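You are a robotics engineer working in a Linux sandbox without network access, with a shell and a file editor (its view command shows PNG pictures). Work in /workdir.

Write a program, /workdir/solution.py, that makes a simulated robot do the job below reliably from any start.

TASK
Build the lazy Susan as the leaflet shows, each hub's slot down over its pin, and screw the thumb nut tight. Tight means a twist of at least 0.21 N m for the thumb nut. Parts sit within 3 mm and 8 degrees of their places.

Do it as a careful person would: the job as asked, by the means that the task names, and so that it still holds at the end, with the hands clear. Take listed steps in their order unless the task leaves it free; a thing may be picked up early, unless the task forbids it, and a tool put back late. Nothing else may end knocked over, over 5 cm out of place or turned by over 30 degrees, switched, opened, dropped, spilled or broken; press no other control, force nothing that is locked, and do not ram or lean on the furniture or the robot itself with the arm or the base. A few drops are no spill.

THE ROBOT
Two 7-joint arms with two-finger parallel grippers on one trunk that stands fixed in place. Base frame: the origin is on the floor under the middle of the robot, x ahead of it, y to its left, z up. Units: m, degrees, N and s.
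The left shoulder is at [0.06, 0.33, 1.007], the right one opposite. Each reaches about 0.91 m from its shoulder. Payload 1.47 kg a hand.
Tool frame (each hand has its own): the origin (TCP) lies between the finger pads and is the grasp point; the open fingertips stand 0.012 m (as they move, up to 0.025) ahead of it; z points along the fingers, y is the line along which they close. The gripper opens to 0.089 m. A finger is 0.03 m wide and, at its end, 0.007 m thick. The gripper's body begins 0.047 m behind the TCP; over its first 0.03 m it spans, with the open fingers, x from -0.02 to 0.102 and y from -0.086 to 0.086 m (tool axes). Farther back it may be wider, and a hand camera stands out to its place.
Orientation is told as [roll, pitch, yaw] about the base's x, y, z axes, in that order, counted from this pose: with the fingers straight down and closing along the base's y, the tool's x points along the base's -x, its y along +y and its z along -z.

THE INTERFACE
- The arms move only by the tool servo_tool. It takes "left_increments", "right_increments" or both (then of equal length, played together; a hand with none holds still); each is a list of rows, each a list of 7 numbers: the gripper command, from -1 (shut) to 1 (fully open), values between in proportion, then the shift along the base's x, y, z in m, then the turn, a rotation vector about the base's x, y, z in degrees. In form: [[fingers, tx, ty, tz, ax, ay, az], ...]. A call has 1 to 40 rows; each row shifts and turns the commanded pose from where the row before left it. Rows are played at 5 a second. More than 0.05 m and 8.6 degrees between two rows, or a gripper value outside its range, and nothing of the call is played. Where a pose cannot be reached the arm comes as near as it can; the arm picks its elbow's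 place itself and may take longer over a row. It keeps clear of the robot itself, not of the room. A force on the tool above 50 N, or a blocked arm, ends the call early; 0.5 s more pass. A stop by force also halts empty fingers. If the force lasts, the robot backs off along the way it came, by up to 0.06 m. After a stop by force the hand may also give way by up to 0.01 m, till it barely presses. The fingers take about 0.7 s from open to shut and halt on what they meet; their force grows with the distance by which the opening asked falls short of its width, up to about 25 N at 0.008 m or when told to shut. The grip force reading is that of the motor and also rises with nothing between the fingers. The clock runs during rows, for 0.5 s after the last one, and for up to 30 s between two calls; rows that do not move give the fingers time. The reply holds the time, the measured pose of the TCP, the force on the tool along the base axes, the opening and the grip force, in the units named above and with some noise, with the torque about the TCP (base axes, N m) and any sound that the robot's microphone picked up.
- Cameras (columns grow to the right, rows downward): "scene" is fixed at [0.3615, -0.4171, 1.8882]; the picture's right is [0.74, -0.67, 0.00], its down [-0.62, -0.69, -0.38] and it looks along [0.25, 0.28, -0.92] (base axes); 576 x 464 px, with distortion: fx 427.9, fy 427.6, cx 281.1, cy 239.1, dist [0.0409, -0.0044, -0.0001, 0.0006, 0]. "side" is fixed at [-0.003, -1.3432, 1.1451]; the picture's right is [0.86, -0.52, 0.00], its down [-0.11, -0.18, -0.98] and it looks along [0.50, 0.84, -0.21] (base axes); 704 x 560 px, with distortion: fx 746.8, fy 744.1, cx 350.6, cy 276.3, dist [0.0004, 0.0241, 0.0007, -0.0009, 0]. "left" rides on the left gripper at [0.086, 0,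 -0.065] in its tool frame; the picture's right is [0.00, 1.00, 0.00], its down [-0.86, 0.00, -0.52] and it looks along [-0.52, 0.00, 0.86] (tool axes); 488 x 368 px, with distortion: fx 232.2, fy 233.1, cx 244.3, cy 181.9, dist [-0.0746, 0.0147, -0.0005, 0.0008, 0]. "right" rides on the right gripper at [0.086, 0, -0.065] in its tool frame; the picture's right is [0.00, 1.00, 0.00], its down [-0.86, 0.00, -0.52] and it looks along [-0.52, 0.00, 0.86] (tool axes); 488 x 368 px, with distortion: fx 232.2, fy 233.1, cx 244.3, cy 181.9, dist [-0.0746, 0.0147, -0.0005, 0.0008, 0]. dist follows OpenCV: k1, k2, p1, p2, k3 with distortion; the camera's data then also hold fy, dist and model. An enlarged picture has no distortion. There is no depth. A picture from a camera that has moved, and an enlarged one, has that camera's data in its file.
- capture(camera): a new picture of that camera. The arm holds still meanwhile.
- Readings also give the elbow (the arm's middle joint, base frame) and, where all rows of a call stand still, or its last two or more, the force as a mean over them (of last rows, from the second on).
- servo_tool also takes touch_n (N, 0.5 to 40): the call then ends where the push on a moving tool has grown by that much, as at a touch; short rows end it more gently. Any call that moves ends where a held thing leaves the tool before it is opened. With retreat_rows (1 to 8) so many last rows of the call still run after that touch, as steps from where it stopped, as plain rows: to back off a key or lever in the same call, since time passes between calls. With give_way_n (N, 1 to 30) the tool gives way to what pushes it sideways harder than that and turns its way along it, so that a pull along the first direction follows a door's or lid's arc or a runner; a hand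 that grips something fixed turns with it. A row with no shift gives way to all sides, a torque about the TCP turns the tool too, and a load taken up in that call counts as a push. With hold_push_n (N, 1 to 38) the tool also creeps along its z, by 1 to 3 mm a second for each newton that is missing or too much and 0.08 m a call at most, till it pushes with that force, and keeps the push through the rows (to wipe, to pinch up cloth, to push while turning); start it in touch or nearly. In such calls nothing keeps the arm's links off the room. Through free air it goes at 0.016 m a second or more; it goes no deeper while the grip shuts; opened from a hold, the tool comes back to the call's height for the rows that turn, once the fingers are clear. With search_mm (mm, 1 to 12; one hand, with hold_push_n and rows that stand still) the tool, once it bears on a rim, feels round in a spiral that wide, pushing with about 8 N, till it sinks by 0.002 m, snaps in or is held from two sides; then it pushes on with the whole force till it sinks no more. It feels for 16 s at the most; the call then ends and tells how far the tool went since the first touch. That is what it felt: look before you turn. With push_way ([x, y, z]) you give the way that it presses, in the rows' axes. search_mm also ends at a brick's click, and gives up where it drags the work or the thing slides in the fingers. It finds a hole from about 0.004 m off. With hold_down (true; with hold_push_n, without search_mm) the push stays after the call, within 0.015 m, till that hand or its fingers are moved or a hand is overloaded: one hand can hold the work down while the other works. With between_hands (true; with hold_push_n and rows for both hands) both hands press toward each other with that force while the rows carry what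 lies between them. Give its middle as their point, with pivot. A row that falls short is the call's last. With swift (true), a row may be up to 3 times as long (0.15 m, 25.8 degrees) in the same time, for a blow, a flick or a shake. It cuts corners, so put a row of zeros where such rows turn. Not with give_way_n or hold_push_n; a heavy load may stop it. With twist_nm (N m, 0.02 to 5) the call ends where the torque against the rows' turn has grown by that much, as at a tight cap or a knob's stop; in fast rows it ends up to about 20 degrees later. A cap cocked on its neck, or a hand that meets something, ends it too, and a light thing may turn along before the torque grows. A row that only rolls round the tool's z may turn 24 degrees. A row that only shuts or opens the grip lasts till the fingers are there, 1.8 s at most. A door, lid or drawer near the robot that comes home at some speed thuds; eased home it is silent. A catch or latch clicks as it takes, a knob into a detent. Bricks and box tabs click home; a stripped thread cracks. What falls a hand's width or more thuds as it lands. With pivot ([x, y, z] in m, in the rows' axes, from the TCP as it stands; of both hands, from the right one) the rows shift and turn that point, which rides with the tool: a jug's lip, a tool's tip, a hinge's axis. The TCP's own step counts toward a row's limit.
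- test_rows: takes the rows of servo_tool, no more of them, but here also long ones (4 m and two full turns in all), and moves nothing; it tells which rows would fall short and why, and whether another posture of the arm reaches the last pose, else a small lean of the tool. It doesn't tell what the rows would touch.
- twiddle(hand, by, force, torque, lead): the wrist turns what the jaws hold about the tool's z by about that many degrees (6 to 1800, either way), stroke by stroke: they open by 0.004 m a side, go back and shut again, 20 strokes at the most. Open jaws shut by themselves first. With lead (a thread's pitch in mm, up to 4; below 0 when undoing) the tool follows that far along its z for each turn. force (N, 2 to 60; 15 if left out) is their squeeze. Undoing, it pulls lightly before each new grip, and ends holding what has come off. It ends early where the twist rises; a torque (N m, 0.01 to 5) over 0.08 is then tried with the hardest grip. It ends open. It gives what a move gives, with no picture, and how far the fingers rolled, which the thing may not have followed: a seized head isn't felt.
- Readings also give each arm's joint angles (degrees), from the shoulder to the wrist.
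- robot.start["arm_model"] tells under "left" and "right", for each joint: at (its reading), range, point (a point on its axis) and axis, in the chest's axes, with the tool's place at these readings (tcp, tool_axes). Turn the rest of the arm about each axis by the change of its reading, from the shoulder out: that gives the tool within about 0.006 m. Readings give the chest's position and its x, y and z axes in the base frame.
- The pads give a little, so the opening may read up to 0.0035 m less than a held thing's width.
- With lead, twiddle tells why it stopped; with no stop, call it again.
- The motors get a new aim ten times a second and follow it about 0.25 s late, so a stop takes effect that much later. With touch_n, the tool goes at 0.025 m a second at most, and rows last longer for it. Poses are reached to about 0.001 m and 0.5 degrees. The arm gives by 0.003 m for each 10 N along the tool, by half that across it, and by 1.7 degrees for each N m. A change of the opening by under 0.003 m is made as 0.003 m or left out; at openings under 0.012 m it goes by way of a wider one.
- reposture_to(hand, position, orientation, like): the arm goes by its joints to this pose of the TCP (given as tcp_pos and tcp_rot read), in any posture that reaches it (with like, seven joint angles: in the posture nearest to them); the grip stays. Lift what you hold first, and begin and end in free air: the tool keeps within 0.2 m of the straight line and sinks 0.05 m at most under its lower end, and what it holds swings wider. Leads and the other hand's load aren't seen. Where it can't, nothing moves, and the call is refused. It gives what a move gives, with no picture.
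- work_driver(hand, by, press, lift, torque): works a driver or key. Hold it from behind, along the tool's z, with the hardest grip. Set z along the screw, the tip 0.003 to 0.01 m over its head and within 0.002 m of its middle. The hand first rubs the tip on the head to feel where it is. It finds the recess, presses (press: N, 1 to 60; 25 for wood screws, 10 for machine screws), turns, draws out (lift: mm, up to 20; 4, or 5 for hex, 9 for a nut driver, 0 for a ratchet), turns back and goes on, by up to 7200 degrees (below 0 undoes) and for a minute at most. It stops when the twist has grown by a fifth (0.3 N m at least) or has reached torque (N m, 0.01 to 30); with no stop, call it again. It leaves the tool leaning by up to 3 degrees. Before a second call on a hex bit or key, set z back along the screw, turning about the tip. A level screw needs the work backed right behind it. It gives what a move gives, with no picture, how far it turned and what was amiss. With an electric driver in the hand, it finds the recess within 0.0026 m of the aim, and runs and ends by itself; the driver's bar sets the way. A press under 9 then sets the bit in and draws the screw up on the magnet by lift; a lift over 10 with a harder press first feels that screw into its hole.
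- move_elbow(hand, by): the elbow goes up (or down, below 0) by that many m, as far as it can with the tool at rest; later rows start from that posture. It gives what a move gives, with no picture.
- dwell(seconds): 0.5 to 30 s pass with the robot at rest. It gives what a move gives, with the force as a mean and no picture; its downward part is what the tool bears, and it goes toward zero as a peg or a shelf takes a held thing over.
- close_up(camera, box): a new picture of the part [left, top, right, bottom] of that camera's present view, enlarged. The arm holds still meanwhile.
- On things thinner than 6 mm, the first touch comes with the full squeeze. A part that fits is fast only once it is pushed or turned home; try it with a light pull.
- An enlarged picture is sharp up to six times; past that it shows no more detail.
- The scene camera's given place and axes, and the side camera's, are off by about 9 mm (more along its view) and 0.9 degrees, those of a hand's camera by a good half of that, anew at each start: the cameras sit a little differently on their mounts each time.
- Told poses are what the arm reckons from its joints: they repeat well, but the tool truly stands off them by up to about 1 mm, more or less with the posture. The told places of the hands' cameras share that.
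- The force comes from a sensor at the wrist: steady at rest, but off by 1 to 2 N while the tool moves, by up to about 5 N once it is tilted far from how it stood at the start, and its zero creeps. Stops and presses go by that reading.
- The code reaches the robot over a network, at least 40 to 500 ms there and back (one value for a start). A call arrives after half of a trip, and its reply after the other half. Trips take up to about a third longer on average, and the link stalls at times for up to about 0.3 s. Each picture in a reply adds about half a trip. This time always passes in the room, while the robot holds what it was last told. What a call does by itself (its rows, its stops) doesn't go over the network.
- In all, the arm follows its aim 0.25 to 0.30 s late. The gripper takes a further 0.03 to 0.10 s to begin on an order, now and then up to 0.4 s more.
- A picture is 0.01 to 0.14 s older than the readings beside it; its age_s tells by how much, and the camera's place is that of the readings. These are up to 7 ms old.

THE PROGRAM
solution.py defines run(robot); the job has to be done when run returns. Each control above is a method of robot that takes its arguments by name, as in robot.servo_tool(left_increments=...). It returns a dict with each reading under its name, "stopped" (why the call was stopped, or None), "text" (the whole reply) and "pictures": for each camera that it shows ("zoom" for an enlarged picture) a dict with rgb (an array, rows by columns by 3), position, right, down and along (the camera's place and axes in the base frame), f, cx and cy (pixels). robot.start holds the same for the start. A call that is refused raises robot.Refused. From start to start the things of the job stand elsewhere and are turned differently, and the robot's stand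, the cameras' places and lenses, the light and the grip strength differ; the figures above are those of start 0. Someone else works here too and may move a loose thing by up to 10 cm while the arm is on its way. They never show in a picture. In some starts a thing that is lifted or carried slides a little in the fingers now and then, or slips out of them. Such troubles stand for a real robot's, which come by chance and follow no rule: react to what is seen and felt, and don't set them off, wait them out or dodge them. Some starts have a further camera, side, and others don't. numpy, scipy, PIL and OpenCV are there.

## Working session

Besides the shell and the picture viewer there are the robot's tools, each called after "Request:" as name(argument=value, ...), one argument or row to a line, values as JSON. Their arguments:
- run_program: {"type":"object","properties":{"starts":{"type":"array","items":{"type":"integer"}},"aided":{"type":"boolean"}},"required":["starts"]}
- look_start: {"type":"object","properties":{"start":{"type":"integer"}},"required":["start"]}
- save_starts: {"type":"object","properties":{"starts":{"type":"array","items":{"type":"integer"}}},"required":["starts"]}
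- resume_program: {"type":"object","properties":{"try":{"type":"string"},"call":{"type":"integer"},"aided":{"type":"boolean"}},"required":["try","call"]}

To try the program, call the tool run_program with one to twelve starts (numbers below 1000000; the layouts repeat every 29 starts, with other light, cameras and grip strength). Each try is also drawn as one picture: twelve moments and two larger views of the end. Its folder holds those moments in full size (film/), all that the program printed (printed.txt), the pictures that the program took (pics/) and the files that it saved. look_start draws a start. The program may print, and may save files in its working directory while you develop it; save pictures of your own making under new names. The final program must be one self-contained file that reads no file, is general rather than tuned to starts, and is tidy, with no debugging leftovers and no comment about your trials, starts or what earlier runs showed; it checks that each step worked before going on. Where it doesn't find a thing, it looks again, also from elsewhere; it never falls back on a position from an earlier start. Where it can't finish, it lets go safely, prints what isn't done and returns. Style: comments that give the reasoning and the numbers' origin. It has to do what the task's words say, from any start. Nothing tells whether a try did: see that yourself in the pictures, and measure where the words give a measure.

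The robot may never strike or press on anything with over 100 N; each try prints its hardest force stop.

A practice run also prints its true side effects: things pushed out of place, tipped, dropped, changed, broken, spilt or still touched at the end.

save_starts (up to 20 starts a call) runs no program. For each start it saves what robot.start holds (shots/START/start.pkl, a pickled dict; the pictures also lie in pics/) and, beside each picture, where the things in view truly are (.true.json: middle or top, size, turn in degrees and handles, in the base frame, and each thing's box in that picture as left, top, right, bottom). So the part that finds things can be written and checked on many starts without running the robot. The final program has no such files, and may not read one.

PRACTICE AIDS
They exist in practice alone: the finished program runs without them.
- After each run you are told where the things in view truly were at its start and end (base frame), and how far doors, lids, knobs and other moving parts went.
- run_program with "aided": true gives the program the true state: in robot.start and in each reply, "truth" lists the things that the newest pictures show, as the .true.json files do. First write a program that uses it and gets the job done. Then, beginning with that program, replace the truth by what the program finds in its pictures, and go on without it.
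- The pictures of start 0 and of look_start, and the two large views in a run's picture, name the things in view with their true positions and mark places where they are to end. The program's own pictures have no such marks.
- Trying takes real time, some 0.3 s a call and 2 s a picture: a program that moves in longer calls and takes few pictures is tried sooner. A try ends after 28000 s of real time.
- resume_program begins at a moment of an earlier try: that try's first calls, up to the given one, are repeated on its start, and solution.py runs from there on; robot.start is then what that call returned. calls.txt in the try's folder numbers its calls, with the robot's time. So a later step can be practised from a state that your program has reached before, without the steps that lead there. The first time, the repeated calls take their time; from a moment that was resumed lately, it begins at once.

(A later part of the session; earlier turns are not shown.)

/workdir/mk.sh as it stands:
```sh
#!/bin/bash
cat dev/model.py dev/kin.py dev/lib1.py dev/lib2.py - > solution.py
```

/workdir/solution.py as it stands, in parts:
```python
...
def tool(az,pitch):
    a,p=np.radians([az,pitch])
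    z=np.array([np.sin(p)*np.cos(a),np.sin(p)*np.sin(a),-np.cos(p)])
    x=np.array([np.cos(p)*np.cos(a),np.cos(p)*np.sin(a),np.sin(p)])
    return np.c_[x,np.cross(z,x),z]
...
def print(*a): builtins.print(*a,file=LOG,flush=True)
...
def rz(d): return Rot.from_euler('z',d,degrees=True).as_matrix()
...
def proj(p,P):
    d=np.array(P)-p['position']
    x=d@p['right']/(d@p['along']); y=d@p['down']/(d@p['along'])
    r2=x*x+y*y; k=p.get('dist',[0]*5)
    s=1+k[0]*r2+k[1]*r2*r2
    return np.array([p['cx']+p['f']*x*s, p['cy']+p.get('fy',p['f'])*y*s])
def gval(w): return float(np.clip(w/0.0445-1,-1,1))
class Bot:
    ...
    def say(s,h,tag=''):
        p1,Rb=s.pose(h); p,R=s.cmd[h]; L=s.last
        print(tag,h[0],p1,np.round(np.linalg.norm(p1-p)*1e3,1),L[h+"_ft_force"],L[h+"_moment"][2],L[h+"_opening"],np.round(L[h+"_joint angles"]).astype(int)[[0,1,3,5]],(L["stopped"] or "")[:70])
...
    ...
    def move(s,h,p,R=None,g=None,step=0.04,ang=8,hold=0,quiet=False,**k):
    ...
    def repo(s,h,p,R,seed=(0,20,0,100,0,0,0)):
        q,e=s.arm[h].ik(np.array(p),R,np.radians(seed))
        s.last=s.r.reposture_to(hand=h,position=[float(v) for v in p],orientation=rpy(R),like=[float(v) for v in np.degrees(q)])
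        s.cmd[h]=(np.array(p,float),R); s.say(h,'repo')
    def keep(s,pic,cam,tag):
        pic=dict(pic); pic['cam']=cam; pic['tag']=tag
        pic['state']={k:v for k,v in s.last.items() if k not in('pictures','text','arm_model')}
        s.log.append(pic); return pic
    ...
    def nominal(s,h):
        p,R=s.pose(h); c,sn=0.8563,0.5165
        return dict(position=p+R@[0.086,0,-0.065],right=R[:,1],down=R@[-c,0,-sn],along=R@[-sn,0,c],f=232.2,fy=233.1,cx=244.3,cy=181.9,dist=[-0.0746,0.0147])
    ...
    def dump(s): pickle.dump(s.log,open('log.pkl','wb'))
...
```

```bash
cd /workdir; cat dev/model.py dev/kin.py dev/lib1.py dev/lib2.py
```

```text
MODEL={'arm_model': {'left': {'at': [89.6, -29.35, -65.75, 120.23, -27.67, 74.61, -145.1], 'range': [[-175.0, 175.0], [-116.0, 118.0], [-175.0, 175.0], [-3.0, 181.0], [-175.0, 175.0], [-95.0, 178.0], [-175.0, 175.0]], 'point': [[0.06, 0.33, 0.0], [0.06, 0.33, 0.0], [0.059, 0.4736, 0.2554], [0.107, 0.4552, 0.266], [0.4136, 0.2857, 0.2415], [0.4136, 0.2857, 0.2415], [0.476, 0.2423, 0.1445]], 'axis': [[0.0, 0.0, -1.0], [1.0, 0.007, 0.0], [0.0034, -0.4902, -0.8716], [0.4052, 0.7975, -0.4469], [-0.7916, 0.5506, 0.2648], [0.5713, 0.8208, 0.001], [-0.0011, -0.0005, 1.0]], 'slides': [False, False, False, False, False, False, False], 'tcp': [0.4762, 0.2424, -0.0053], 'tool_axes': [[-1.0, -0.0011, -0.0011], [-0.0011, 1.0, 0.0005], [0.0011, 0.0005, -1.0]]}, 'right': {'at': [56.3, -19.4, -17.83, 118.42, -5.95, 80.27, -139.66], 'range': [[-175.0, 175.0], [-116.0, 118.0], [-175.0, 175.0], [-3.0, 181.0], [-175.0, 175.0], [-95.0, 178.0], [-175.0, 175.0]], 'point': [[0.06, -0.33, 0.0], [0.06, -0.33, 0.0], [0.006, -0.411, 0.2764], [0.0455, -0.3807, 0.293], [0.3176, -0.1593, 0.3104], [0.3176, -0.1593, 0.3104], [0.3753, -0.1102, 0.2133]], 'axis':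 [[0.0, 0.0, 1.0], [-0.8319, 0.5549, 0.0], [-0.1843, -0.2764, 0.9432], [-0.6317, 0.7685, 0.1017], [0.75, 0.6391, -0.1708], [-0.6487, 0.7611, -0.0005], [-0.001, -0.0015, -1.0]], 'slides': [False, False, False, False, False, False, False], 'tcp': [0.3752, -0.1104, 0.0635], 'tool_axes': [[-1.0, -0.0017, 0.001], [-0.0017, 1.0, -0.0015], [-0.001, -0.0015, -1.0]]}}, 'chest position': [-0.0, 0.0002, 1.007]}
import numpy as np
from scipy.spatial.transform import Rotation as Rot
def rotv(v):
    a=np.linalg.norm(v)
    if a<1e-12: return np.eye(3)
    k=v/a; K=np.array([[0,-k[2],k[1]],[k[2],0,-k[0]],[-k[1],k[0],0]])
    return np.eye(3)+np.sin(a)*K+(1-np.cos(a))*K@K
class Arm:
    def __init__(s,start,h):
        m=start['arm_model'][h]; c=np.array(start['chest position'])
        s.q0=np.radians(m['at']); s.lim=np.radians(m['range'])
        s.pt=np.array(m['point'])+c; s.ax=np.array(m['axis']); s.ax/=np.linalg.norm(s.ax,axis=1)[:,None]
        s.tcp=np.array(m['tcp'])+c; s.R=np.array(m['tool_axes']).T
    def fk(s,q):
        R=np.eye(3); t=np.zeros(3); P=[];A=[]
        for i in range(7):
            P.append(R@s.pt[i]+t); A.append(R@s.ax[i])
            Ri=rotv(s.ax[i]*(q[i]-s.q0[i]))
            t=t+R@(s.pt[i]-Ri@s.pt[i]); R=R@Ri
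        return R@s.tcp+t,R@s.R,np.array(P),np.array(A)
    def ik(s,p,R,q,it=80,margin=0.03):
        q=np.array(q,float)
        for _ in range(it):
            p1,R1,P,A=s.fk(q)
            e=np.r_[p-p1,0.3*Rot.from_matrix(R@R1.T).as_rotvec()]
            if np.linalg.norm(e)<2e-4: break
            J=np.r_[np.cross(A,p1-P).T,0.3*A.T]
            dq=J.T@np.linalg.solve(J@J.T+1e-4*np.eye(6),e)
            dq*=min(1,0.4/np.abs(dq).max())
            q=np.clip(q+dq,s.lim[:,0]+margin,s.lim[:,1]-margin)
        return q,np.linalg.norm(e)
def tool(az,pitch):
    a,p=np.radians([az,pitch])
    z=np.array([np.sin(p)*np.cos(a),np.sin(p)*np.sin(a),-np.cos(p)])
    x=np.array([np.cos(p)*np.cos(a),np.cos(p)*np.sin(a),np.sin(p)])
    return np.c_[x,np.cross(z,x),z]
def ik7(arm,p,R,seed,j7):
    # posture with the last joint held
    q=np.radians(seed).astype(float); q[6]=np.radians(j7)
    for _ in range(100):
        p1,R1,P,A=arm.fk(q)
        e=np.r_[p-p1,0.3*Rot.from_matrix(R@R1.T).as_rotvec()]
        if np.linalg.norm(e)<2e-4: break
        J=np.r_[np.cross(A,p1-P).T,0.3*A.T][:,:6]
        dq=J.T@np.linalg.solve(J@J.T+1e-4*np.eye(6),e); dq*=min(1,0.3/np.abs(dq).max())
        q[:6]+=dq
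    return q,np.linalg.norm(e)
import numpy as np, pickle, cv2, builtins
LOG=open('log.txt','w')
def print(*a): builtins.print(*a,file=LOG,flush=True)
from scipy.spatial.transform import Rotation as Rot
np.set_printoptions(precision=4,suppress=True,linewidth=200)
import warnings; warnings.simplefilter('ignore')
R0=np.diag([-1.,1.,-1.])
def rz(d): return Rot.from_euler('z',d,degrees=True).as_matrix()
def ry(d): return Rot.from_euler('y',d,degrees=True).as_matrix()
def rx(d): return Rot.from_euler('x',d,degrees=True).as_matrix()
def rpy2R(a): return Rot.from_euler('xyz',a,degrees=True).as_matrix()@R0
def rpy(R): return [float(v) for v in Rot.from_matrix(R@R0.T).as_euler('xyz',degrees=True)]
def rvec(R): return Rot.from_matrix(R).as_rotvec(degrees=True)
def proj(p,P):
    d=np.array(P)-p['position']
    x=d@p['right']/(d@p['along']); y=d@p['down']/(d@p['along'])
    r2=x*x+y*y; k=p.get('dist',[0]*5)
    s=1+k[0]*r2+k[1]*r2*r2
    return np.array([p['cx']+p['f']*x*s, p['cy']+p.get('fy',p['f'])*y*s])
def gval(w): return float(np.clip(w/0.0445-1,-1,1))
class Bot:
    def __init__(s,robot):
        s.r=robot; s.last=robot.start; s.log=[]
        s.g={h:(-1.0 if s.last[h+'_grasp_force']>5 else gval(s.last[h+'_opening'])) for h in('left','right')}
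        s.cmd={h:s.pose(h) for h in s.g}
        s.arm={h:Arm(MODEL,h) for h in s.g}
    def pose(s,h): return np.array(s.last[h+'_tcp_pos']), rpy2R(s.last[h+'_tcp_rot'])
    def say(s,h,tag=''):
        p1,Rb=s.pose(h); p,R=s.cmd[h]; L=s.last
        print(tag,h[0],p1,np.round(np.linalg.norm(p1-p)*1e3,1),L[h+"_ft_force"],L[h+"_moment"][2],L[h+"_opening"],np.round(L[h+"_joint angles"]).astype(int)[[0,1,3,5]],(L["stopped"] or "")[:70])
        ex=[l for l in L['text'].split('\n') if not l.startswith(('left_','right_','time','chest')) and 'joints allow' not in l and 'stops so far' not in l]
        if ex and not L["stopped"]: print('   ',ex)
    def play(s,h,rows,**k):
        for i in range(0,len(rows),40):
            s.last=s.r.servo_tool(**{h+'_increments':[[float(v) for v in r] for r in rows[i:i+40]]},**k)
            if s.last['stopped']: s.cmd[h]=s.pose(h); break
        return s.last
    def move(s,h,p,R=None,g=None,step=0.04,ang=8,hold=0,quiet=False,**k):
        p0,Ra=s.cmd[h]
        if g is not None: s.g[h]=g
        if R is None: R=Ra
        d=np.array(p)-p0; rv=rvec(R@Ra.T)
        n=max(1,int(np.ceil(max(np.linalg.norm(d)/step,np.linalg.norm(rv)/ang))))
        s.cmd[h]=(np.array(p,float),R)
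        s.play(h,[[s.g[h]]+list(d/n)+list(rv/n)]*n+[[s.g[h],0,0,0,0,0,0]]*hold,**k)
        if not quiet: s.say(h)
        return s.last
    def by(s,h,d,**k): return s.move(h,s.cmd[h][0]+np.array(d),**k)
    def grip(s,h,w,n=2):
        s.g[h]=gval(w); s.play(h,[[s.g[h],0,0,0,0,0,0]]*n); s.say(h,'grip')
    def repo(s,h,p,R,seed=(0,20,0,100,0,0,0)):
        q,e=s.arm[h].ik(np.array(p),R,np.radians(seed))
        s.last=s.r.reposture_to(hand=h,position=[float(v) for v in p],orientation=rpy(R),like=[float(v) for v in np.degrees(q)])
        s.cmd[h]=(np.array(p,float),R); s.say(h,'repo')
    def keep(s,pic,cam,tag):
        pic=dict(pic); pic['cam']=cam; pic['tag']=tag
        pic['state']={k:v for k,v in s.last.items() if k not in('pictures','text','arm_model')}
        s.log.append(pic); return pic
    def cap(s,cam,tag=''):
        r=s.r.capture(camera=cam); return s.keep(r['pictures'][cam],cam,tag)
    def box(s,cam,box,tag=''):
        r=s.r.close_up(camera=cam,box=[float(b) for b in box]); return s.keep(r['pictures']['zoom'],cam,tag)
    def nominal(s,h):
        p,R=s.pose(h); c,sn=0.8563,0.5165
        return dict(position=p+R@[0.086,0,-0.065],right=R[:,1],down=R@[-c,0,-sn],along=R@[-sn,0,c],f=232.2,fy=233.1,cx=244.3,cy=181.9,dist=[-0.0746,0.0147])
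    def zoom(s,cam,P,half,tag=''):
        pic=s.nominal(cam); u=proj(pic,P); H,W=368,488
        w=half*pic['f']/((np.array(P)-pic['position'])@pic['along']); h=w*H/W
        u=np.clip(u,[w,h],[W-w,H-h])
        return s.box(cam,[u[0]-w,u[1]-h,u[0]+w,u[1]+h],tag)
    def dump(s): pickle.dump(s.log,open('log.pkl','wb'))
def things(t,name): return sorted([x for x in t if x['name']==name],key=lambda x:-x['centre'][1])
def tipz(w): return 0.012-0.04204+np.sqrt(0.055**2-(w/2-0.009)**2)
UP=np.array([0,0,1.])
def pick(b,h,c,az,dia,low,tag):
    R=tool(az,60); u=rz(az)[:,0]; c=np.array(c)
    corner=R@[-0.015,0,tipz(dia)]
    p=np.r_[c[:2],low]+0.0015*u-corner
    b.move(h,p-0.07*u+UP*0.06,R,g=gval(dia+0.016)); b.cap(h,tag+'far'); b.zoom(h,c,dia*1.1 if tag!='shelf' else 0.05,tag+'far')
    b.move(h,p+UP*0.035); b.zoom(h,c,0.045,tag+'over')
    b.move(h,p+UP*0.006,step=0.02); b.move(h,p,step=0.002,touch_n=3)
    b.grip(h,0,3); p1,R1=b.pose(h); b.by(h,UP*0.04,step=0.015,hold=3); b.zoom(h,c+UP*0.04,0.045,tag+'held')
    return R1.T@(c-p1)
def tell(b,*names): print([(t['name'],t['centre'],t['yaw'],t['tilt']) for t in b.last.get('truth',[]) if any(n in t['name'] for n in names)])
def thread(b,h,rel,az,half,S,seat,tag,obs=None,lip=1.0067):
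    R=tool(az,60); top=np.r_[S,1.0275+half+0.006]
    p,_=b.cmd[h]
    b.move(h,np.r_[max(p[0]-0.03,0.62),p[1],(top-R@rel)[2]+0.015]); b.move(h,top-R@rel+UP*0.015,R); b.move(h,top-R@rel,step=0.01,hold=2)
    b.zoom(h,top,0.045,tag+'hover')
    if obs: b.zoom(obs,top-UP*0.015,0.05,tag+'hoverobs')
    b.move(h,np.r_[S,lip+half+0.003]-R@rel,step=0.005,touch_n=4); b.zoom(h,top-UP*0.02,0.045,tag+'hover2')
    if lip<1.01: b.move(h,np.r_[S,1.0067-half-0.003]-R@rel,step=0.003,touch_n=4,hold=2)
    if lip<1.01: b.move(h,np.r_[S,seat+half+0.015]-R@rel,step=0.015,hold=2)
    b.move(h,np.r_[S,seat+half-0.012]-R@rel,step=0.002,touch_n=4)
    b.by(h,[0,0,0],hold=3); print('bottom',b.pose(h)[0]+R@rel-UP*half)
    b.zoom(h,b.pose(h)[0]+R@rel,0.045,tag+'seat')
def leave(b,h,dia,tag):
    b.grip(h,dia+0.016,3); p,R=b.cmd[h]; u=R[:,2]*[1,1,0]/0.866
    b.move(h,p-u*0.06+UP*0.03); b.zoom(h,p+u*0.013-UP*0.02,0.05,tag+'left'); tell(b,tag,'base','pole')
```

```bash
cd /workdir; cat dev/vis.py dev/cal1.py dev/cal2.py dev/pole1.py dev/truth.py dev/showlog.py; ls runs | tail -40
```

```text
import numpy as np, cv2, pickle
from scipy.spatial.transform import Rotation as Rot
from scipy.optimize import least_squares
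np.set_printoptions(precision=4,suppress=True,linewidth=200)
def rotv(v):
    a=np.linalg.norm(v)
    if a<1e-12: return np.eye(3)
    k=np.asarray(v)/a; K=np.array([[0,-k[2],k[1]],[k[2],0,-k[0]],[-k[1],k[0],0]])
    return np.eye(3)+np.sin(a)*K+(1-np.cos(a))*K@K
CAM_AT=np.array([0.086,0,-0.065])
_s,_c=0.5168,0.8561
CAM_AX=np.array([[0,1,0],[-_c,0,-_s],[-_s,0,_c]])   # rows right, down, along in tool axes
class View:
    def __init__(s,pic,mount=None):
        s.pic=pic; s.rgb=pic['rgb']; s.img=cv2.GaussianBlur(pic['rgb'].astype(np.float32),(0,0),0.8)
        s.f=np.array([pic['f'],pic.get('fy',pic['f'])]); s.c=np.array([pic['cx'],pic['cy']])
        s.dist=np.array(pic.get('dist',np.zeros(5)),float)
        s.pos=np.array(pic['position'],float); A=np.array([pic['right'],pic['down'],pic['along']],float)
        u,_,v=np.linalg.svd(A); s.ax=u@v
        s.R=s.ax.T@CAM_AX; s.p=s.pos-s.R@CAM_AT
        if mount is not None: s.mount(mount)
    def mount(s,m):
        s.pos=s.p+s.R@(CAM_AT+m[:3]); s.ax=CAM_AX@rotv(m[3:6]).T@s.R.T
    def project(s,P):
        q=(np.asarray(P)-s.pos)@s.ax.T; xy=q[...,:2]/q[...,2:]
        x,y=xy[...,0],xy[...,1]; r2=x*x+y*y; k1,k2,p1,p2,k3=s.dist
        k=1+r2*(k1+r2*(k2+r2*k3))
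        return np.stack([x*k+2*p1*x*y+p2*(r2+2*x*x),y*k+p1*(r2+2*y*y)+2*p2*x*y],-1)*s.f+s.c
    def sample(s,uv):
        uv=uv.astype(np.float32); sh=uv.shape[:-1]
        return cv2.remap(s.img,uv[...,0].reshape(sh[0],-1),uv[...,1].reshape(sh[0],-1),cv2.INTER_LINEAR,borderMode=cv2.BORDER_REPLICATE).reshape(*sh,3)
    def edges(s,P,T,reach):
        uv=s.project(P); t=s.project(P+1e-4*T)-uv; t/=np.linalg.norm(t,axis=1)[:,None]+1e-12
        n=np.c_[t[:,1],-t[:,0]]
        off=np.arange(-reach-1.5,reach+1.51,0.5)
        g=uv[:,None,None]+off[None,:,None,None]*n[:,None,None]+np.arange(-2,2.1,1)[None,None,:,None]*t[:,None,None]
        prof=s.sample(g).mean(2); d=np.linalg.norm(prof[:,2:]-prof[:,:-2],axis=2); o=off[1:-1]
        pk=(d[:,1:-1]>=d[:,2:])&(d[:,1:-1]>d[:,:-2])
        sc=pk*np.minimum(d[:,1:-1],25)*np.exp(-0.5*(o[1:-1]/(0.8*reach+0.5))**2)
        i=sc.argmax(1)+1; r=np.arange(len(P)); a,b,c=d[r,i-1],d[r,i],d[r,i+1]
        x=o[i]+0.25*(a-c)/np.minimum(a-2*b+c,-1e-6)
        H,W=s.img.shape[:2]
        ok=(sc.max(1)>2)&(uv[:,0]>3)&(uv[:,0]<W-4)&(uv[:,1]>3)&(uv[:,1]<H-4)
        return uv+x[:,None]*n,n,ok*np.minimum(b/10,1)
def circle(c,r,n=60,R=np.eye(3)):
    a=(np.arange(n)+0.5)*2*np.pi/n; z=np.zeros(n)
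    return c+r*np.c_[np.cos(a),np.sin(a),z]@R.T, np.c_[-np.sin(a),np.cos(a),z]@R.T
def seg(a,b,n=10):
    a,b=np.array(a,float),np.array(b,float); t=((np.arange(n)+0.5)/n)[:,None]
    return a+t*(b-a),np.tile((b-a)/np.linalg.norm(b-a),(n,1))
def join(*parts): return np.vstack([p[0] for p in parts]),np.vstack([p[1] for p in parts])
def fit(views,model,x0,reaches=(12,6,3,2),prior=None,scale=None):
    # model(x,view)->(P,T); may change the view's mount
    x=np.array(x0,float)
    for reach in reaches:
        obs=[v.edges(*model(x,v),reach) for v in views]
        def res(x):
            r=[w*((v.project(model(x,v)[0])-e)*n).sum(1) for v,(e,n,w) in zip(views,obs)]
            if prior is not None: r.append(prior(x))
            return np.concatenate(r)
        sol=least_squares(res,x,loss='cauchy',f_scale=max(0.4,reach/5),x_scale=scale if scale is not None else 1e-3,max_nfev=15)
        x=sol.x
    out=[]
    for v,(e,n,w) in zip(views,obs):
        r=((v.project(model(x,v)[0])-e)*n).sum(1); out.append((np.mean((np.abs(r)<1)&(w>0.3)),np.median(np.abs(r[w>0.3])) if (w>0.3).any() else 9))
    return x,np.array(out)
def draw(v,P,im=None,col=(0,255,0),S=2):
    if im is None: im=cv2.resize(v.rgb,None,fx=S,fy=S,interpolation=cv2.INTER_CUBIC)
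    for u in v.project(P):
        if np.all(np.abs(u)<5000): cv2.circle(im,(int((u[0]+.5)*S*16-8),int((u[1]+.5)*S*16-8)),20,col,-1,cv2.LINE_AA,4)
    return im
def sheet(ims,cols,path,w=None):
    w=w or ims[0].shape[1]; h=int(w*0.76)
    ims=[cv2.resize(i,(w,h),interpolation=cv2.INTER_AREA) for i in ims]
    while len(ims)%cols: ims.append(ims[0]*0)
    cv2.imwrite(path,np.vstack([np.hstack(ims[r:r+cols]) for r in range(0,len(ims),cols)])[:,:,::-1])
def unit(v): return np.asarray(v,float)/np.linalg.norm(v)
def flanks(eye,c,R,r,z0,z1,n=20):
    e=R.T@(eye-c); a=np.arctan2(e[1],e[0]); d=np.arccos(r/np.hypot(e[0],e[1]))
    return join(*[seg(c+R@[r*np.cos(t),r*np.sin(t),z0],c+R@[r*np.cos(t),r*np.sin(t),z1],n) for t in(a-d,a+d)])
def arc(c,R,r,z,a0,a1,n=20):
    a=np.linspace(a0,a1,n); o=np.zeros(n)
    return c+np.c_[r*np.cos(a),r*np.sin(a),o+z]@R.T,np.c_[-np.sin(a),np.cos(a),o]@R.T
def socket(c,yaw,a=0.00974,b=0.00442,r=0.0189):
    R=rotv([0,0,yaw]); q=[c+R@[sx*b,sy*a,0] for sx,sy in((1,1),(-1,1),(-1,-1),(1,-1))]
    return join(*[seg(q[i]*.9+q[(i+1)%4]*.1,q[(i+1)%4]*.9+q[i]*.1,12) for i in range(4)],circle(c,r,40))
from vis import *
L=pickle.load(open('/workdir/runs/006_start7/log.pkl','rb'))
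def rz(a): return rotv([0,0,a])
def socket(c,yaw,a=0.0096,b=0.0044,r=0.019,rf=0.035,zf=-0.026):
    R=rz(yaw); q=[c+R@[sx*b,sy*a,0] for sx,sy in((1,1),(-1,1),(-1,-1),(1,-1))]
    return join(*[seg(q[i]*.9+q[(i+1)%4]*.1,q[(i+1)%4]*.9+q[i]*.1,12) for i in range(4)],circle(c,r,40))
M={}
for h in('right','left'):
    V=[View(p) for p in L if p['cam']==h and p['tag']=='mv']
    # per-view coarse: darkest blob
    obs=[]
    for v in V:
        g=v.img.mean(2); m=(cv2.GaussianBlur(g,(0,0),3)<0.72*cv2.medianBlur(g.astype(np.uint8),121))&(v.img[...,0]-v.img[...,2]<45)
        n,lab,st,cen=cv2.connectedComponentsWithStats(m.astype(np.uint8))
        k=1+np.argmin([np.linalg.norm(cen[i]-[244,186])+(1e3 if st[i,4]<1200 else 0) for i in range(1,n)]); obs.append(cen[k])
    def res(x):
        r=[]
        for v,o in zip(V,obs): v.mount(x[:6]); r+=list(v.project(x[6:9])-o)
        return np.r_[r,x[:3]/0.005,x[3:6]/0.01]
    x=least_squares(res,np.r_[np.zeros(6),0.737,-0.105,0.782],loss='cauchy',f_scale=3,x_scale=1e-3).x
    print(h,x*1e3)
    def model(x,v):
        v.mount(x[:6]); return socket(x[6:9],x[9],*x[10:13])
    x,q=fit(V,model,np.r_[x,np.radians(-2),0.0096,0.0044,0.019],reaches=(10,6,4,3,3))
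    print(h,'mount mm',x[:3]*1e3,'deg',np.degrees(x[3:6]),'c',x[6:9],np.degrees(x[9]),x[10:]*1e3); print(q.T)
    M[h]=x
    for v in V:
        v.mount(x[:6])
        y,q=fit([v],lambda y,v:socket(y[:3],y[3],*x[10:13]),x[6:10],reaches=(5,3,2))
        print('   ',np.round((y[:3]-x[6:9])*1e3,2),np.round(np.degrees(y[3]),2),q[0])
pickle.dump(M,open('/workdir/dev/M7.pkl','wb'))
from vis import *
L=pickle.load(open('/workdir/runs/006_start7/log.pkl','rb')); M=pickle.load(open('M7.pkl','rb'))
def finger(w,x):
    a,tip,t,b,tip2,st,t2,b2=x; out=[]
    for s in(1,-1):
        out+=[seg([-a,s*w,tip-0.034],[-a,s*w,tip-0.005],20),seg([-0.011,s*w,tip],[0.010,s*w,tip],14),
              seg([b,s*(w+t),tip-0.016],[b,s*(w+t),tip-0.005],10),seg([b,s*(w+0.003),tip2],[b,s*(w+t-0.001),tip2],4)]
    return join(*out)
ims=[]
for h in('right','left'):
    for tags in(('fl','fr'),('f0.044',),('f0.02',)):
        V=[View(p,M[h][:6]) for p in L if p['cam']==h and p['tag'] in tags]
        w=V[0].pic['state'][h+'_opening']/2
        tip={'fl':0.012,'f0.044':0.0225,'f0.02':0.0245}[tags[0]]
        def model(x,v):
            P,T=finger(w,np.r_[x[:3],0.015,x[3],0,0,0]); return P@v.R.T+v.p,T@v.R.T
        x,q=fit(V,model,[0.015,tip,0.0075,tip-0.001],reaches=(12,8,5,3,2))
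        print(h,w,x*1e3,q.ravel())
        if h=='right':
            for v in V:
                v2=View(v.pic,M[h][:6]); v2.rgb=(255*(v.rgb/255.)**0.6).astype(np.uint8); ims.append(draw(v2,model(x,v)[0]))
sheet(ims,2,'/workdir/pics/a.png',900)
from vis import *
L=pickle.load(open('/workdir/runs/009_start7/log.pkl','rb')); M=pickle.load(open('M7.pkl','rb'))
V=[View(L[i],M['left'][:6]) for i in(2,4)]
x,q=fit(V,lambda x,v:socket(x[:3],x[3]),M['left'][6:10],reaches=(6,4,2)); print('socket',x[:3],np.degrees(x[3]),q.ravel()); xs=x
def pole(v,c,R,a,b,l,hz,hr):
    e=R.T@(v.pos-c); az=np.arctan2(e[1],e[0]); out=[flanks(v.pos,c,R,0.0095,0.002,0.05),arc(c,R,0.0095,0,az-1.3,az+1.3)]
    sx,sy=np.sign(e[:2]); ys=[(sx,1),(sx,-1)]+([(-sx,sy)] if abs(e[1])>0.05 else [])
    for i,j in ys: out.append(seg(c+R@[i*b,j*a,-l+0.002],c+R@[i*b,j*a,-0.004],14))
    out.append(seg(c+R@[sx*b,-a*.85,-l],c+R@[sx*b,a*.85,-l],14))
    if abs(e[1])>0.05: out.append(seg(c+R@[-b*.7,sy*a,-l],c+R@[b*.7,sy*a,-l],6))
    t=np.linspace(0,2*np.pi,24,endpoint=False); y=hr*np.cos(t); X=sx*np.sqrt(0.0095**2-y*y)
    T=np.c_[y*np.sin(t)*hr/X,-hr*np.sin(t),hr*np.cos(t)]
    out.append((c+np.c_[X,y,hz+hr*np.sin(t)]@R.T,T/np.linalg.norm(T,axis=1)[:,None]@R.T))
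    return join(*out)
def model(x,v): return pole(v,x[:3],rotv([x[3],x[4],0])@rotv([0,0,x[5]]),*x[6:])
x,q=fit(V,model,[0.7366,-0.1067,0.8145,0,0,np.radians(3),0.0088,0.004,0.025,0.021,0.0038],reaches=(8,6,4,3,2),scale=[1e-3]*3+[1e-2]*3+[1e-3]*5)
print(x[:3],np.degrees(x[3:6]),x[6:]*1e3,q.ravel())
sheet([draw(v,socket(xs[:3],xs[3])[0],draw(v,model(x,v)[0]),(255,0,0)) for v in V],2,'/workdir/pics/a.png',800)
import json,glob,numpy as np
def truth(n):
    out={}
    for f in sorted(glob.glob(f'/workdir/shots/{n}/pics/*.true.json')):
        t=json.load(open(f)); t=t if isinstance(t,list) else t['things']
        for x in t: out[(x['name'],round(x['centre'][1],2))]=x
    T={}
    for (name,y),x in out.items():
        side='L' if y>-0.1 else 'R'
        key={'carousel base':'base','carousel pole':'pole','pole rest':'polerest','pivot plate':'plate','thumb nut':'nut'}.get(name) or name.replace('shelf ','').replace('carousel ','').replace('bearing ','').replace(' ','')+side
        T[key]=x
    return T
import sys,pickle
sys.path.insert(0,'/workdir/dev')
from vis import sheet
L=pickle.load(open(f'/workdir/runs/{sys.argv[1]}/log.pkl','rb'))
idx=eval(sys.argv[2]) if len(sys.argv)>2 else range(len(L))
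cols=int(sys.argv[3]) if len(sys.argv)>3 else 3
print([(i,L[i]['cam'],L[i]['tag']) for i in idx])
sheet([L[i]['rgb'] for i in idx],cols,'/workdir/pics/a.png',int(sys.argv[4]) if len(sys.argv)>4 else 488)
003_start7
004_start7
005_start7
006_start7
007_start7
008_start7
009_start7
010_start7
011_start7
012_start7
013_start7
014_start7
015_start7
016_start7
017_start7
018_start7
019_start7
020_start7
021_start7
022_start7
023_start7
024_start7
025_start7
026_start7
027_start7
028_start7
029_start0
029_start12
029_start21
029_start3
```

```bash
cd /workdir; ./mk.sh <<'E'
def run(robot):
    b=Bot(robot); T={}
    def note(r):
        for t in r.get('truth',[]): T[(t['name'],t['centre'][1]>-0.1 and t['name'] not in('carousel base','carousel pole','pole rest'))]=t
    def cap(h,tag,P=None,half=0):
        if P is None: r=robot.capture(camera=h); pic=r['pictures'][h]
        else:
            n=b.nominal(h); u=proj(n,P); w=half*n['f']/((np.array(P)-n['position'])@n['along']); v=w*368/488; u=np.clip(u,[w,v],[488-w,368-v])
            r=robot.close_up(camera=h,box=[float(x) for x in(u[0]-w,u[1]-v,u[0]+w,u[1]+v)]); pic=r['pictures']['zoom']
        note(r); k=b.keep(pic,h,tag); k['T']=dict(T); b.say(h,tag)
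    note(robot.start); G=lambda n,l=False:np.array(T[(n,l)]['centre']); Y=lambda n,l=False:T[(n,l)]['yaw']
    seed=(0,25,0,150,0,-60,0)
    try:
      b.repo('left',[0.50,0.36,0.89],tool(0,60),seed); b.repo('right',[0.50,-0.48,0.89],tool(-10,60),seed)
      cap('left','survey'); cap('right','survey')
      b.move('left',[0.51,0.12,0.89],tool(-15,60),quiet=True); b.move('right',[0.50,-0.25,0.89],tool(5,60),quiet=True)
      cap('left','survey'); cap('right','survey')
      def far(h,c,az): return np.r_[c[:2],0.83]-0.085*rz(az)[:,0]
      for h,l,azs in(('right',False,(20,-5,40)),('left',True,(-30,-55,-20))):
        S=G('carousel base')+[0,0,0.021]; sg=1 if l else -1
        for az,back,lat,up,w in zip(azs,(0.07,0.05,0.10),(0,0.04,-0.04),(0.04,0.12,0.06),(0.05,0.089,0.02)):
            b.move(h,S+rz(az)@[-back,lat*sg,up],tool(az,60),g=gval(w),hold=1,quiet=True); cap(h,'cal')
        if h=='right':
            c=G('carousel pole'); b.move(h,np.r_[c[0]-0.06,c[1]-0.02,0.88],tool(15,60),g=1,quiet=True); cap(h,'pole')
        c=G('shelf pin',l); az=Y('shelf pin',l)+90
        b.move(h,far(h,c,az),tool(az,60),g=gval(0.05),quiet=True); cap(h,'pin'); cap(h,'pinz',c,0.045)
        c=G('shelf hub',l); az=-20 if l else 5
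        b.move(h,far(h,c,az),tool(az,60),g=1,quiet=True); cap(h,'hub'); cap(h,'hubz',c,0.045)
        c=G('carousel shelf',l); b.move(h,far(h,c,-5)+[0,0,0.02],tool(-5,60),quiet=True); cap(h,'shelf')
        c=G('pivot plate',l) if l else G('thumb nut'); az=0 if l else -20; b.move(h,far(h,c,az),tool(az,60),quiet=True); cap(h,'last')
    except Exception as e:
      import traceback; print(traceback.format_exc())
    b.dump()
E
python3 -c "import ast;ast.parse(open('solution.py').read())"; cat runs/029_start0/log.txt
```

```text
repo l [0.4993 0.3604 0.8897] 0.9 [-2.1, 0.0, -1.1] -0.01 0.0889 [ -6  10 168 -58] 
repo r [ 0.4999 -0.4811  0.8898] 1.1 [-0.4, 0.1, 0.5] 0.0 0.0889 [-17  13 162 -56] 
```

Request:
run_program(
  starts=[0,3,12,21,5,16,26,9],
  aided=true,
)

```text
start 0: the program ran to its end; ended at 45 s after 42 calls; force stops 0; side effects: none; picture: runs/030_start0/film.png
truly, at the start (base frame, m): carousel base middle [0.764, -0.101, 0.761], turned -102.0 degrees; carousel pole middle [0.545, -0.105, 0.759], turned -2.0 degrees; shelf pin middle [0.67, 0.067, 0.757], turned -88.0 degrees; shelf hub middle [0.568, 0.12, 0.751], turned -99.0 degrees; bearing ring middle [0.584, 0.191, 0.744], turned -106.0 degrees; carousel shelf middle [0.755, 0.225, 0.755], turned -90.0 degrees; shelf collar middle [0.556, 0.267, 0.747], turned -101.0 degrees; shelf pin middle [0.689, -0.271, 0.757], turned -87.0 degrees; shelf hub middle [0.592, -0.319, 0.751], turned -93.0 degrees; bearing ring middle [0.561, -0.403, 0.744], turned -95.0 degrees; carousel shelf middle [0.794, -0.466, 0.755], turned -99.0 degrees; shelf collar middle [0.572, -0.465, 0.747], turned -90.0 degrees; pivot plate middle [0.561, 0.353, 0.746], turned -84.0 degrees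; thumb nut middle [0.597, -0.591, 0.747], turned -68.0 degrees; pin rest middle [0.67, 0.067, 0.748], turned -88.0 degrees; pole rest middle [0.546, -0.105, 0.749], turned -92.0 degrees
truly, at the end (base frame, m): carousel base middle [0.764, -0.101, 0.761], turned -102.0 degrees; carousel pole middle [0.545, -0.105, 0.759], turned -2.0 degrees; shelf pin middle [0.67, 0.067, 0.757], turned -88.0 degrees; shelf hub middle [0.568, 0.12, 0.751], turned -99.0 degrees; bearing ring middle [0.584, 0.191, 0.744], turned -106.0 degrees; carousel shelf middle [0.755, 0.225, 0.755], turned -90.0 degrees; shelf collar middle [0.556, 0.267, 0.747], turned -101.0 degrees; shelf pin middle [0.689, -0.271, 0.757], turned -87.0 degrees; shelf hub middle [0.592, -0.319, 0.751], turned -93.0 degrees; bearing ring middle [0.561, -0.403, 0.744], turned -95.0 degrees; carousel shelf middle [0.794, -0.466, 0.755], turned -99.0 degrees; shelf collar middle [0.572, -0.465, 0.747], turned -90.0 degrees; pivot plate middle [0.561, 0.353, 0.746], turned -84.0 degrees; thumb nut middle [0.597, -0.591, 0.747], turned -68.0 degrees; pin rest middle [0.689, -0.27, 0.748], turned -87.0 degrees; pin rest middle [0.67, 0.067, 0.748], turned -88.0 degrees

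start 3: the program ran to its end; ended at 52 s after 42 calls; force stops 0; side effects: none; picture: runs/030_start3/film.png
truly, at the start (base frame, m): carousel base middle [0.786, -0.094, 0.761], turned -83.0 degrees; carousel pole middle [0.571, -0.081, 0.759], turned -6.0 degrees; shelf pin middle [0.728, 0.069, 0.757], turned -102.0 degrees; shelf hub middle [0.583, 0.13, 0.751], turned -100.0 degrees; bearing ring middle [0.555, 0.211, 0.744], turned -92.0 degrees; carousel shelf middle [0.768, 0.268, 0.755], turned -94.0 degrees; shelf collar middle [0.564, 0.268, 0.747], turned -95.0 degrees; shelf pin middle [0.647, -0.309, 0.757], turned -93.0 degrees; shelf hub middle [0.657, -0.38, 0.751], turned -72.0 degrees; bearing ring middle [0.578, -0.347, 0.744], turned -114.0 degrees; carousel shelf middle [0.874, -0.433, 0.755], turned -92.0 degrees; shelf collar middle [0.575, -0.455, 0.747], turned -77.0 degrees; pivot plate middle [0.581, 0.341, 0.746], turned -101.0 degrees; thumb nut middle [0.629, -0.507, 0.747], turned -110.0 degrees; pole rest middle [0.572, -0.08, 0.749], turned -96.0 degrees; pin rest middle [0.647, -0.308, 0.748], turned -93.0 degrees
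truly, at the end (base frame, m): carousel base middle [0.786, -0.094, 0.761], turned -83.0 degrees; carousel pole middle [0.571, -0.081, 0.759], turned -6.0 degrees; shelf pin middle [0.728, 0.069, 0.757], turned -102.0 degrees; shelf hub middle [0.583, 0.13, 0.751], turned -100.0 degrees; bearing ring middle [0.555, 0.211, 0.744], turned -92.0 degrees; carousel shelf middle [0.768, 0.268, 0.755], turned -94.0 degrees; shelf collar middle [0.564, 0.268, 0.747], turned -95.0 degrees; shelf pin middle [0.647, -0.309, 0.757], turned -93.0 degrees; shelf hub middle [0.657, -0.38, 0.751], turned -72.0 degrees; bearing ring middle [0.578, -0.347, 0.744], turned -114.0 degrees; carousel shelf middle [0.874, -0.433, 0.755], turned -92.0 degrees; shelf collar middle [0.575, -0.455, 0.747], turned -77.0 degrees; pivot plate middle [0.581, 0.341, 0.746], turned -101.0 degrees; thumb nut middle [0.629, -0.507, 0.747], turned -110.0 degrees; pin rest middle [0.647, -0.308, 0.748], turned -93.0 degrees; pin rest middle [0.729, 0.07, 0.748], turned -102.0 degrees

start 12: the program ran to its end; ended at 53 s after 42 calls; force stops 0; side effects: none; picture: runs/030_start12/film.png
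truly, at the start (base frame, m): carousel base middle [0.72, -0.075, 0.761], turned -90.0 degrees; carousel pole middle [0.573, -0.131, 0.759], turned -1.0 degrees; shelf pin middle [0.711, 0.067, 0.757], turned -94.0 degrees; shelf hub middle [0.596, 0.137, 0.751], turned -84.0 degrees; bearing ring middle [0.579, 0.211, 0.744], turned -86.0 degrees; carousel shelf middle [0.766, 0.242, 0.755], turned -89.0 degrees; shelf collar middle [0.59, 0.278, 0.747], turned -115.0 degrees; shelf pin middle [0.635, -0.232, 0.757], turned -78.0 degrees; shelf hub middle [0.664, -0.333, 0.751], turned -91.0 degrees; bearing ring middle [0.584, -0.382, 0.744], turned -103.0 degrees; carousel shelf middle [0.876, -0.391, 0.755], turned -67.0 degrees; shelf collar middle [0.615, -0.469, 0.747], turned -81.0 degrees; pivot plate middle [0.573, 0.366, 0.746], turned -85.0 degrees; thumb nut middle [0.575, -0.528, 0.747], turned -71.0 degrees; pole rest middle [0.574, -0.13, 0.749], turned -91.0 degrees; pin rest middle [0.635, -0.231, 0.748], turned -78.0 degrees
truly, at the end (base frame, m): carousel base middle [0.72, -0.075, 0.761], turned -90.0 degrees; carousel pole middle [0.573, -0.131, 0.759], turned -1.0 degrees; shelf pin middle [0.711, 0.067, 0.757], turned -94.0 degrees; shelf hub middle [0.596, 0.137, 0.751], turned -84.0 degrees; bearing ring middle [0.579, 0.211, 0.744], turned -86.0 degrees; carousel shelf middle [0.766, 0.242, 0.755], turned -89.0 degrees; shelf collar middle [0.59, 0.278, 0.747], turned -115.0 degrees; shelf pin middle [0.635, -0.232, 0.757], turned -78.0 degrees; shelf hub middle [0.664, -0.333, 0.751], turned -91.0 degrees; bearing ring middle [0.584, -0.382, 0.744], turned -103.0 degrees; carousel shelf middle [0.876, -0.391, 0.755], turned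 -67.0 degrees; shelf collar middle [0.615, -0.469, 0.747], turned -81.0 degrees; pivot plate middle [0.573, 0.366, 0.746], turned -85.0 degrees; thumb nut middle [0.575, -0.528, 0.747], turned -71.0 degrees; pin rest middle [0.635, -0.231, 0.748], turned -78.0 degrees; pin rest middle [0.711, 0.068, 0.748], turned -94.0 degrees

start 21: the program ran to its end; ended at 62 s after 42 calls; force stops 0; side effects: none; picture: runs/030_start21/film.png
truly, at the start (base frame, m): carousel base middle [0.802, -0.106, 0.761], turned -88.0 degrees; carousel pole middle [0.588, -0.111, 0.759], turned 0.0 degrees; shelf pin middle [0.638, 0.067, 0.757], turned -112.0 degrees; shelf hub middle [0.57, 0.081, 0.751], turned -83.0 degrees; bearing ring middle [0.579, 0.21, 0.744], turned -99.0 degrees; carousel shelf middle [0.767, 0.254, 0.755], turned -83.0 degrees; shelf collar middle [0.57, 0.289, 0.747], turned -110.0 degrees; shelf pin middle [0.758, -0.281, 0.757], turned -73.0 degrees; shelf hub middle [0.577, -0.334, 0.751], turned -96.0 degrees; bearing ring middle [0.663, -0.276, 0.744], turned -97.0 degrees; carousel shelf middle [0.763, -0.468, 0.755], turned -87.0 degrees; shelf collar middle [0.582, -0.494, 0.747], turned -102.0 degrees; pivot plate middle [0.563, 0.385, 0.746], turned -81.0 degrees; thumb nut middle [0.568, -0.577, 0.747], turned -91.0 degrees; pole rest middle [0.589, -0.111, 0.749], turned -90.0 degrees; pin rest middle [0.638, 0.067, 0.748], turned -112.0 degrees
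truly, at the end (base frame, m): carousel base middle [0.802, -0.106, 0.761], turned -88.0 degrees; carousel pole middle [0.588, -0.111, 0.759], turned 0.0 degrees; shelf pin middle [0.638, 0.067, 0.757], turned -112.0 degrees; shelf hub middle [0.57, 0.081, 0.751], turned -83.0 degrees; bearing ring middle [0.579, 0.21, 0.744], turned -99.0 degrees; carousel shelf middle [0.767, 0.254, 0.755], turned -83.0 degrees; shelf collar middle [0.57, 0.289, 0.747], turned -110.0 degrees; shelf pin middle [0.758, -0.281, 0.757], turned -73.0 degrees; shelf hub middle [0.577, -0.334, 0.751], turned -96.0 degrees; bearing ring middle [0.663, -0.276, 0.744], turned -97.0 degrees; carousel shelf middle [0.763, -0.468, 0.755], turned -87.0 degrees; shelf collar middle [0.582, -0.494, 0.747], turned -102.0 degrees; pivot plate middle [0.563, 0.385, 0.746], turned -81.0 degrees; thumb nut middle [0.568, -0.577, 0.747], turned -91.0 degrees; pin rest middle [0.638, 0.067, 0.748], turned -112.0 degrees; pin rest middle [0.758, -0.281, 0.748], turned -73.0 degrees

start 5: the program ran to its end; ended at 66 s after 42 calls; force stops 0; side effects: none; picture: runs/030_start5/film.png
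truly, at the start (base frame, m): carousel base middle [0.734, -0.117, 0.761], turned -92.0 degrees; carousel pole middle [0.563, -0.062, 0.759], turned -9.0 degrees; shelf pin middle [0.703, 0.038, 0.757], turned -112.0 degrees; shelf hub middle [0.551, 0.134, 0.751], turned -96.0 degrees; bearing ring middle [0.552, 0.214, 0.744], turned -89.0 degrees; carousel shelf middle [0.755, 0.225, 0.755], turned -90.0 degrees; shelf collar middle [0.591, 0.305, 0.747], turned -101.0 degrees; shelf pin middle [0.75, -0.291, 0.757], turned -93.0 degrees; shelf hub middle [0.647, -0.387, 0.751], turned -102.0 degrees; bearing ring middle [0.659, -0.285, 0.744], turned -53.0 degrees; carousel shelf middle [0.846, -0.465, 0.755], turned -91.0 degrees; shelf collar middle [0.621, -0.468, 0.747], turned -75.0 degrees; pivot plate middle [0.557, 0.383, 0.746], turned -91.0 degrees; thumb nut middle [0.641, -0.543, 0.747], turned -90.0 degrees; pole rest middle [0.564, -0.061, 0.749], turned -99.0 degrees; pin rest middle [0.703, 0.038, 0.748], turned -112.0 degrees
truly, at the end (base frame, m): carousel base middle [0.734, -0.117, 0.761], turned -92.0 degrees; carousel pole middle [0.563, -0.062, 0.759], turned -9.0 degrees; shelf pin middle [0.703, 0.038, 0.757], turned -112.0 degrees; shelf hub middle [0.551, 0.134, 0.751], turned -96.0 degrees; bearing ring middle [0.552, 0.214, 0.744], turned -89.0 degrees; carousel shelf middle [0.755, 0.225, 0.755], turned -90.0 degrees; shelf collar middle [0.591, 0.305, 0.747], turned -101.0 degrees; shelf pin middle [0.75, -0.291, 0.757], turned -93.0 degrees; shelf hub middle [0.647, -0.387, 0.751], turned -102.0 degrees; bearing ring middle [0.659, -0.285, 0.744], turned -53.0 degrees; carousel shelf middle [0.846, -0.465, 0.755], turned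 -91.0 degrees; shelf collar middle [0.621, -0.468, 0.747], turned -75.0 degrees; pivot plate middle [0.557, 0.383, 0.746], turned -91.0 degrees; thumb nut middle [0.641, -0.543, 0.747], turned -90.0 degrees; pin rest middle [0.75, -0.291, 0.748], turned -93.0 degrees; pin rest middle [0.703, 0.038, 0.748], turned -112.0 degrees

start 16: the program ran to its end; ended at 49 s after 42 calls; force stops 0; side effects: none; picture: runs/030_start16/film.png
truly, at the start (base frame, m): carousel base middle [0.724, -0.109, 0.761], turned -88.0 degrees; carousel pole middle [0.571, -0.102, 0.759], turned 4.0 degrees; shelf pin middle [0.697, 0.04, 0.757], turned -90.0 degrees; shelf hub middle [0.575, 0.112, 0.751], turned -75.0 degrees; bearing ring middle [0.583, 0.192, 0.744], turned -65.0 degrees; carousel shelf middle [0.755, 0.225, 0.755], turned -90.0 degrees; shelf collar middle [0.558, 0.269, 0.747], turned -86.0 degrees; shelf pin middle [0.638, -0.278, 0.757], turned -80.0 degrees; shelf hub middle [0.636, -0.408, 0.751], turned -77.0 degrees; bearing ring middle [0.555, -0.363, 0.744], turned -101.0 degrees; carousel shelf middle [0.851, -0.395, 0.755], turned -102.0 degrees; shelf collar middle [0.548, -0.463, 0.747], turned -97.0 degrees; pivot plate middle [0.699, 0.418, 0.746], turned -123.0 degrees; thumb nut middle [0.608, -0.524, 0.747], turned -65.0 degrees; pin rest middle [0.638, -0.277, 0.748], turned -80.0 degrees; pole rest middle [0.572, -0.101, 0.749], turned -86.0 degrees
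truly, at the end (base frame, m): carousel base middle [0.724, -0.109, 0.761], turned -88.0 degrees; carousel pole middle [0.571, -0.102, 0.759], turned 4.0 degrees; shelf pin middle [0.697, 0.04, 0.757], turned -90.0 degrees; shelf hub middle [0.575, 0.112, 0.751], turned -75.0 degrees; bearing ring middle [0.583, 0.192, 0.744], turned -65.0 degrees; carousel shelf middle [0.755, 0.225, 0.755], turned -90.0 degrees; shelf collar middle [0.558, 0.269, 0.747], turned -86.0 degrees; shelf pin middle [0.638, -0.278, 0.757], turned -80.0 degrees; shelf hub middle [0.636, -0.408, 0.751], turned -77.0 degrees; bearing ring middle [0.555, -0.363, 0.744], turned -101.0 degrees; carousel shelf middle [0.851, -0.395, 0.755], turned -102.0 degrees; shelf collar middle [0.548, -0.463, 0.747], turned -97.0 degrees; pivot plate middle [0.699, 0.418, 0.746], turned -123.0 degrees; thumb nut middle [0.608, -0.524, 0.747], turned -65.0 degrees; pin rest middle [0.638, -0.277, 0.748], turned -80.0 degrees; pin rest middle [0.697, 0.041, 0.748], turned -90.0 degrees

start 26: the program ran to its end; ended at 58 s after 42 calls; force stops 0; side effects: none; picture: runs/030_start26/film.png
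truly, at the start (base frame, m): carousel base middle [0.741, -0.1, 0.761], turned -90.0 degrees; carousel pole middle [0.555, -0.08, 0.759], turned 2.0 degrees; shelf pin middle [0.621, 0.046, 0.757], turned -100.0 degrees; shelf hub middle [0.562, 0.11, 0.751], turned -88.0 degrees; bearing ring middle [0.607, 0.215, 0.744], turned -85.0 degrees; carousel shelf middle [0.799, 0.233, 0.755], turned -95.0 degrees; shelf collar middle [0.55, 0.217, 0.747], turned -86.0 degrees; shelf pin middle [0.595, -0.256, 0.757], turned -103.0 degrees; shelf hub middle [0.644, -0.371, 0.751], turned -114.0 degrees; bearing ring middle [0.555, -0.324, 0.744], turned -98.0 degrees; carousel shelf middle [0.831, -0.43, 0.755], turned -85.0 degrees; shelf collar middle [0.578, -0.477, 0.747], turned -127.0 degrees; pivot plate middle [0.61, 0.362, 0.746], turned -103.0 degrees; thumb nut middle [0.599, -0.556, 0.747], turned -116.0 degrees; pole rest middle [0.556, -0.079, 0.749], turned -88.0 degrees; pin rest middle [0.595, -0.256, 0.748], turned -103.0 degrees
truly, at the end (base frame, m): carousel base middle [0.741, -0.1, 0.761], turned -90.0 degrees; carousel pole middle [0.555, -0.08, 0.759], turned 2.0 degrees; shelf pin middle [0.621, 0.046, 0.757], turned -100.0 degrees; shelf hub middle [0.562, 0.11, 0.751], turned -88.0 degrees; bearing ring middle [0.607, 0.215, 0.744], turned -85.0 degrees; carousel shelf middle [0.799, 0.233, 0.755], turned -95.0 degrees; shelf collar middle [0.55, 0.217, 0.747], turned -86.0 degrees; shelf pin middle [0.595, -0.256, 0.757], turned -103.0 degrees; shelf hub middle [0.644, -0.371, 0.751], turned -114.0 degrees; bearing ring middle [0.555, -0.324, 0.744], turned -98.0 degrees; carousel shelf middle [0.831, -0.43, 0.755], turned -85.0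 degrees; shelf collar middle [0.578, -0.477, 0.747], turned -127.0 degrees; pivot plate middle [0.61, 0.362, 0.746], turned -103.0 degrees; thumb nut middle [0.599, -0.556, 0.747], turned -116.0 degrees; pin rest middle [0.595, -0.256, 0.748], turned -103.0 degrees; pin rest middle [0.621, 0.047, 0.748], turned -100.0 degrees

start 9: the program ran to its end; ended at 42 s after 42 calls; force stops 0; side effects: none; picture: runs/030_start9/film.png
truly, at the start (base frame, m): carousel base middle [0.749, -0.108, 0.761], turned -89.0 degrees; carousel pole middle [0.571, -0.113, 0.759], turned -4.0 degrees; shelf pin middle [0.641, 0.059, 0.757], turned -95.0 degrees; shelf hub middle [0.551, 0.065, 0.751], turned -89.0 degrees; bearing ring middle [0.558, 0.172, 0.744], turned -99.0 degrees; carousel shelf middle [0.755, 0.225, 0.755], turned -90.0 degrees; shelf collar middle [0.557, 0.278, 0.747], turned -59.0 degrees; shelf pin middle [0.728, -0.257, 0.757], turned -80.0 degrees; shelf hub middle [0.599, -0.337, 0.751], turned -76.0 degrees; bearing ring middle [0.554, -0.411, 0.744], turned -88.0 degrees; carousel shelf middle [0.833, -0.453, 0.755], turned -79.0 degrees; shelf collar middle [0.631, -0.479, 0.747], turned -71.0 degrees; pivot plate middle [0.678, 0.402, 0.746], turned -102.0 degrees; thumb nut middle [0.635, -0.608, 0.747], turned -80.0 degrees; pin rest middle [0.641, 0.059, 0.748], turned -95.0 degrees; pole rest middle [0.571, -0.112, 0.749], turned -94.0 degrees
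truly, at the end (base frame, m): carousel base middle [0.749, -0.108, 0.761], turned -89.0 degrees; carousel pole middle [0.571, -0.113, 0.759], turned -4.0 degrees; shelf pin middle [0.641, 0.059, 0.757], turned -95.0 degrees; shelf hub middle [0.551, 0.065, 0.751], turned -89.0 degrees; bearing ring middle [0.558, 0.172, 0.744], turned -99.0 degrees; carousel shelf middle [0.755, 0.225, 0.755], turned -90.0 degrees; shelf collar middle [0.557, 0.278, 0.747], turned -59.0 degrees; shelf pin middle [0.728, -0.257, 0.757], turned -80.0 degrees; shelf hub middle [0.599, -0.337, 0.751], turned -76.0 degrees; bearing ring middle [0.554, -0.411, 0.744], turned -88.0 degrees; carousel shelf middle [0.833, -0.453, 0.755], turned -79.0 degrees; shelf collar middle [0.631, -0.479, 0.747], turned -71.0 degrees; pivot plate middle [0.678, 0.402, 0.746], turned -102.0 degrees; thumb nut middle [0.635, -0.608, 0.747], turned -80.0 degrees; pin rest middle [0.641, 0.059, 0.748], turned -95.0 degrees; pin rest middle [0.728, -0.257, 0.748], turned -80.0 degrees
```

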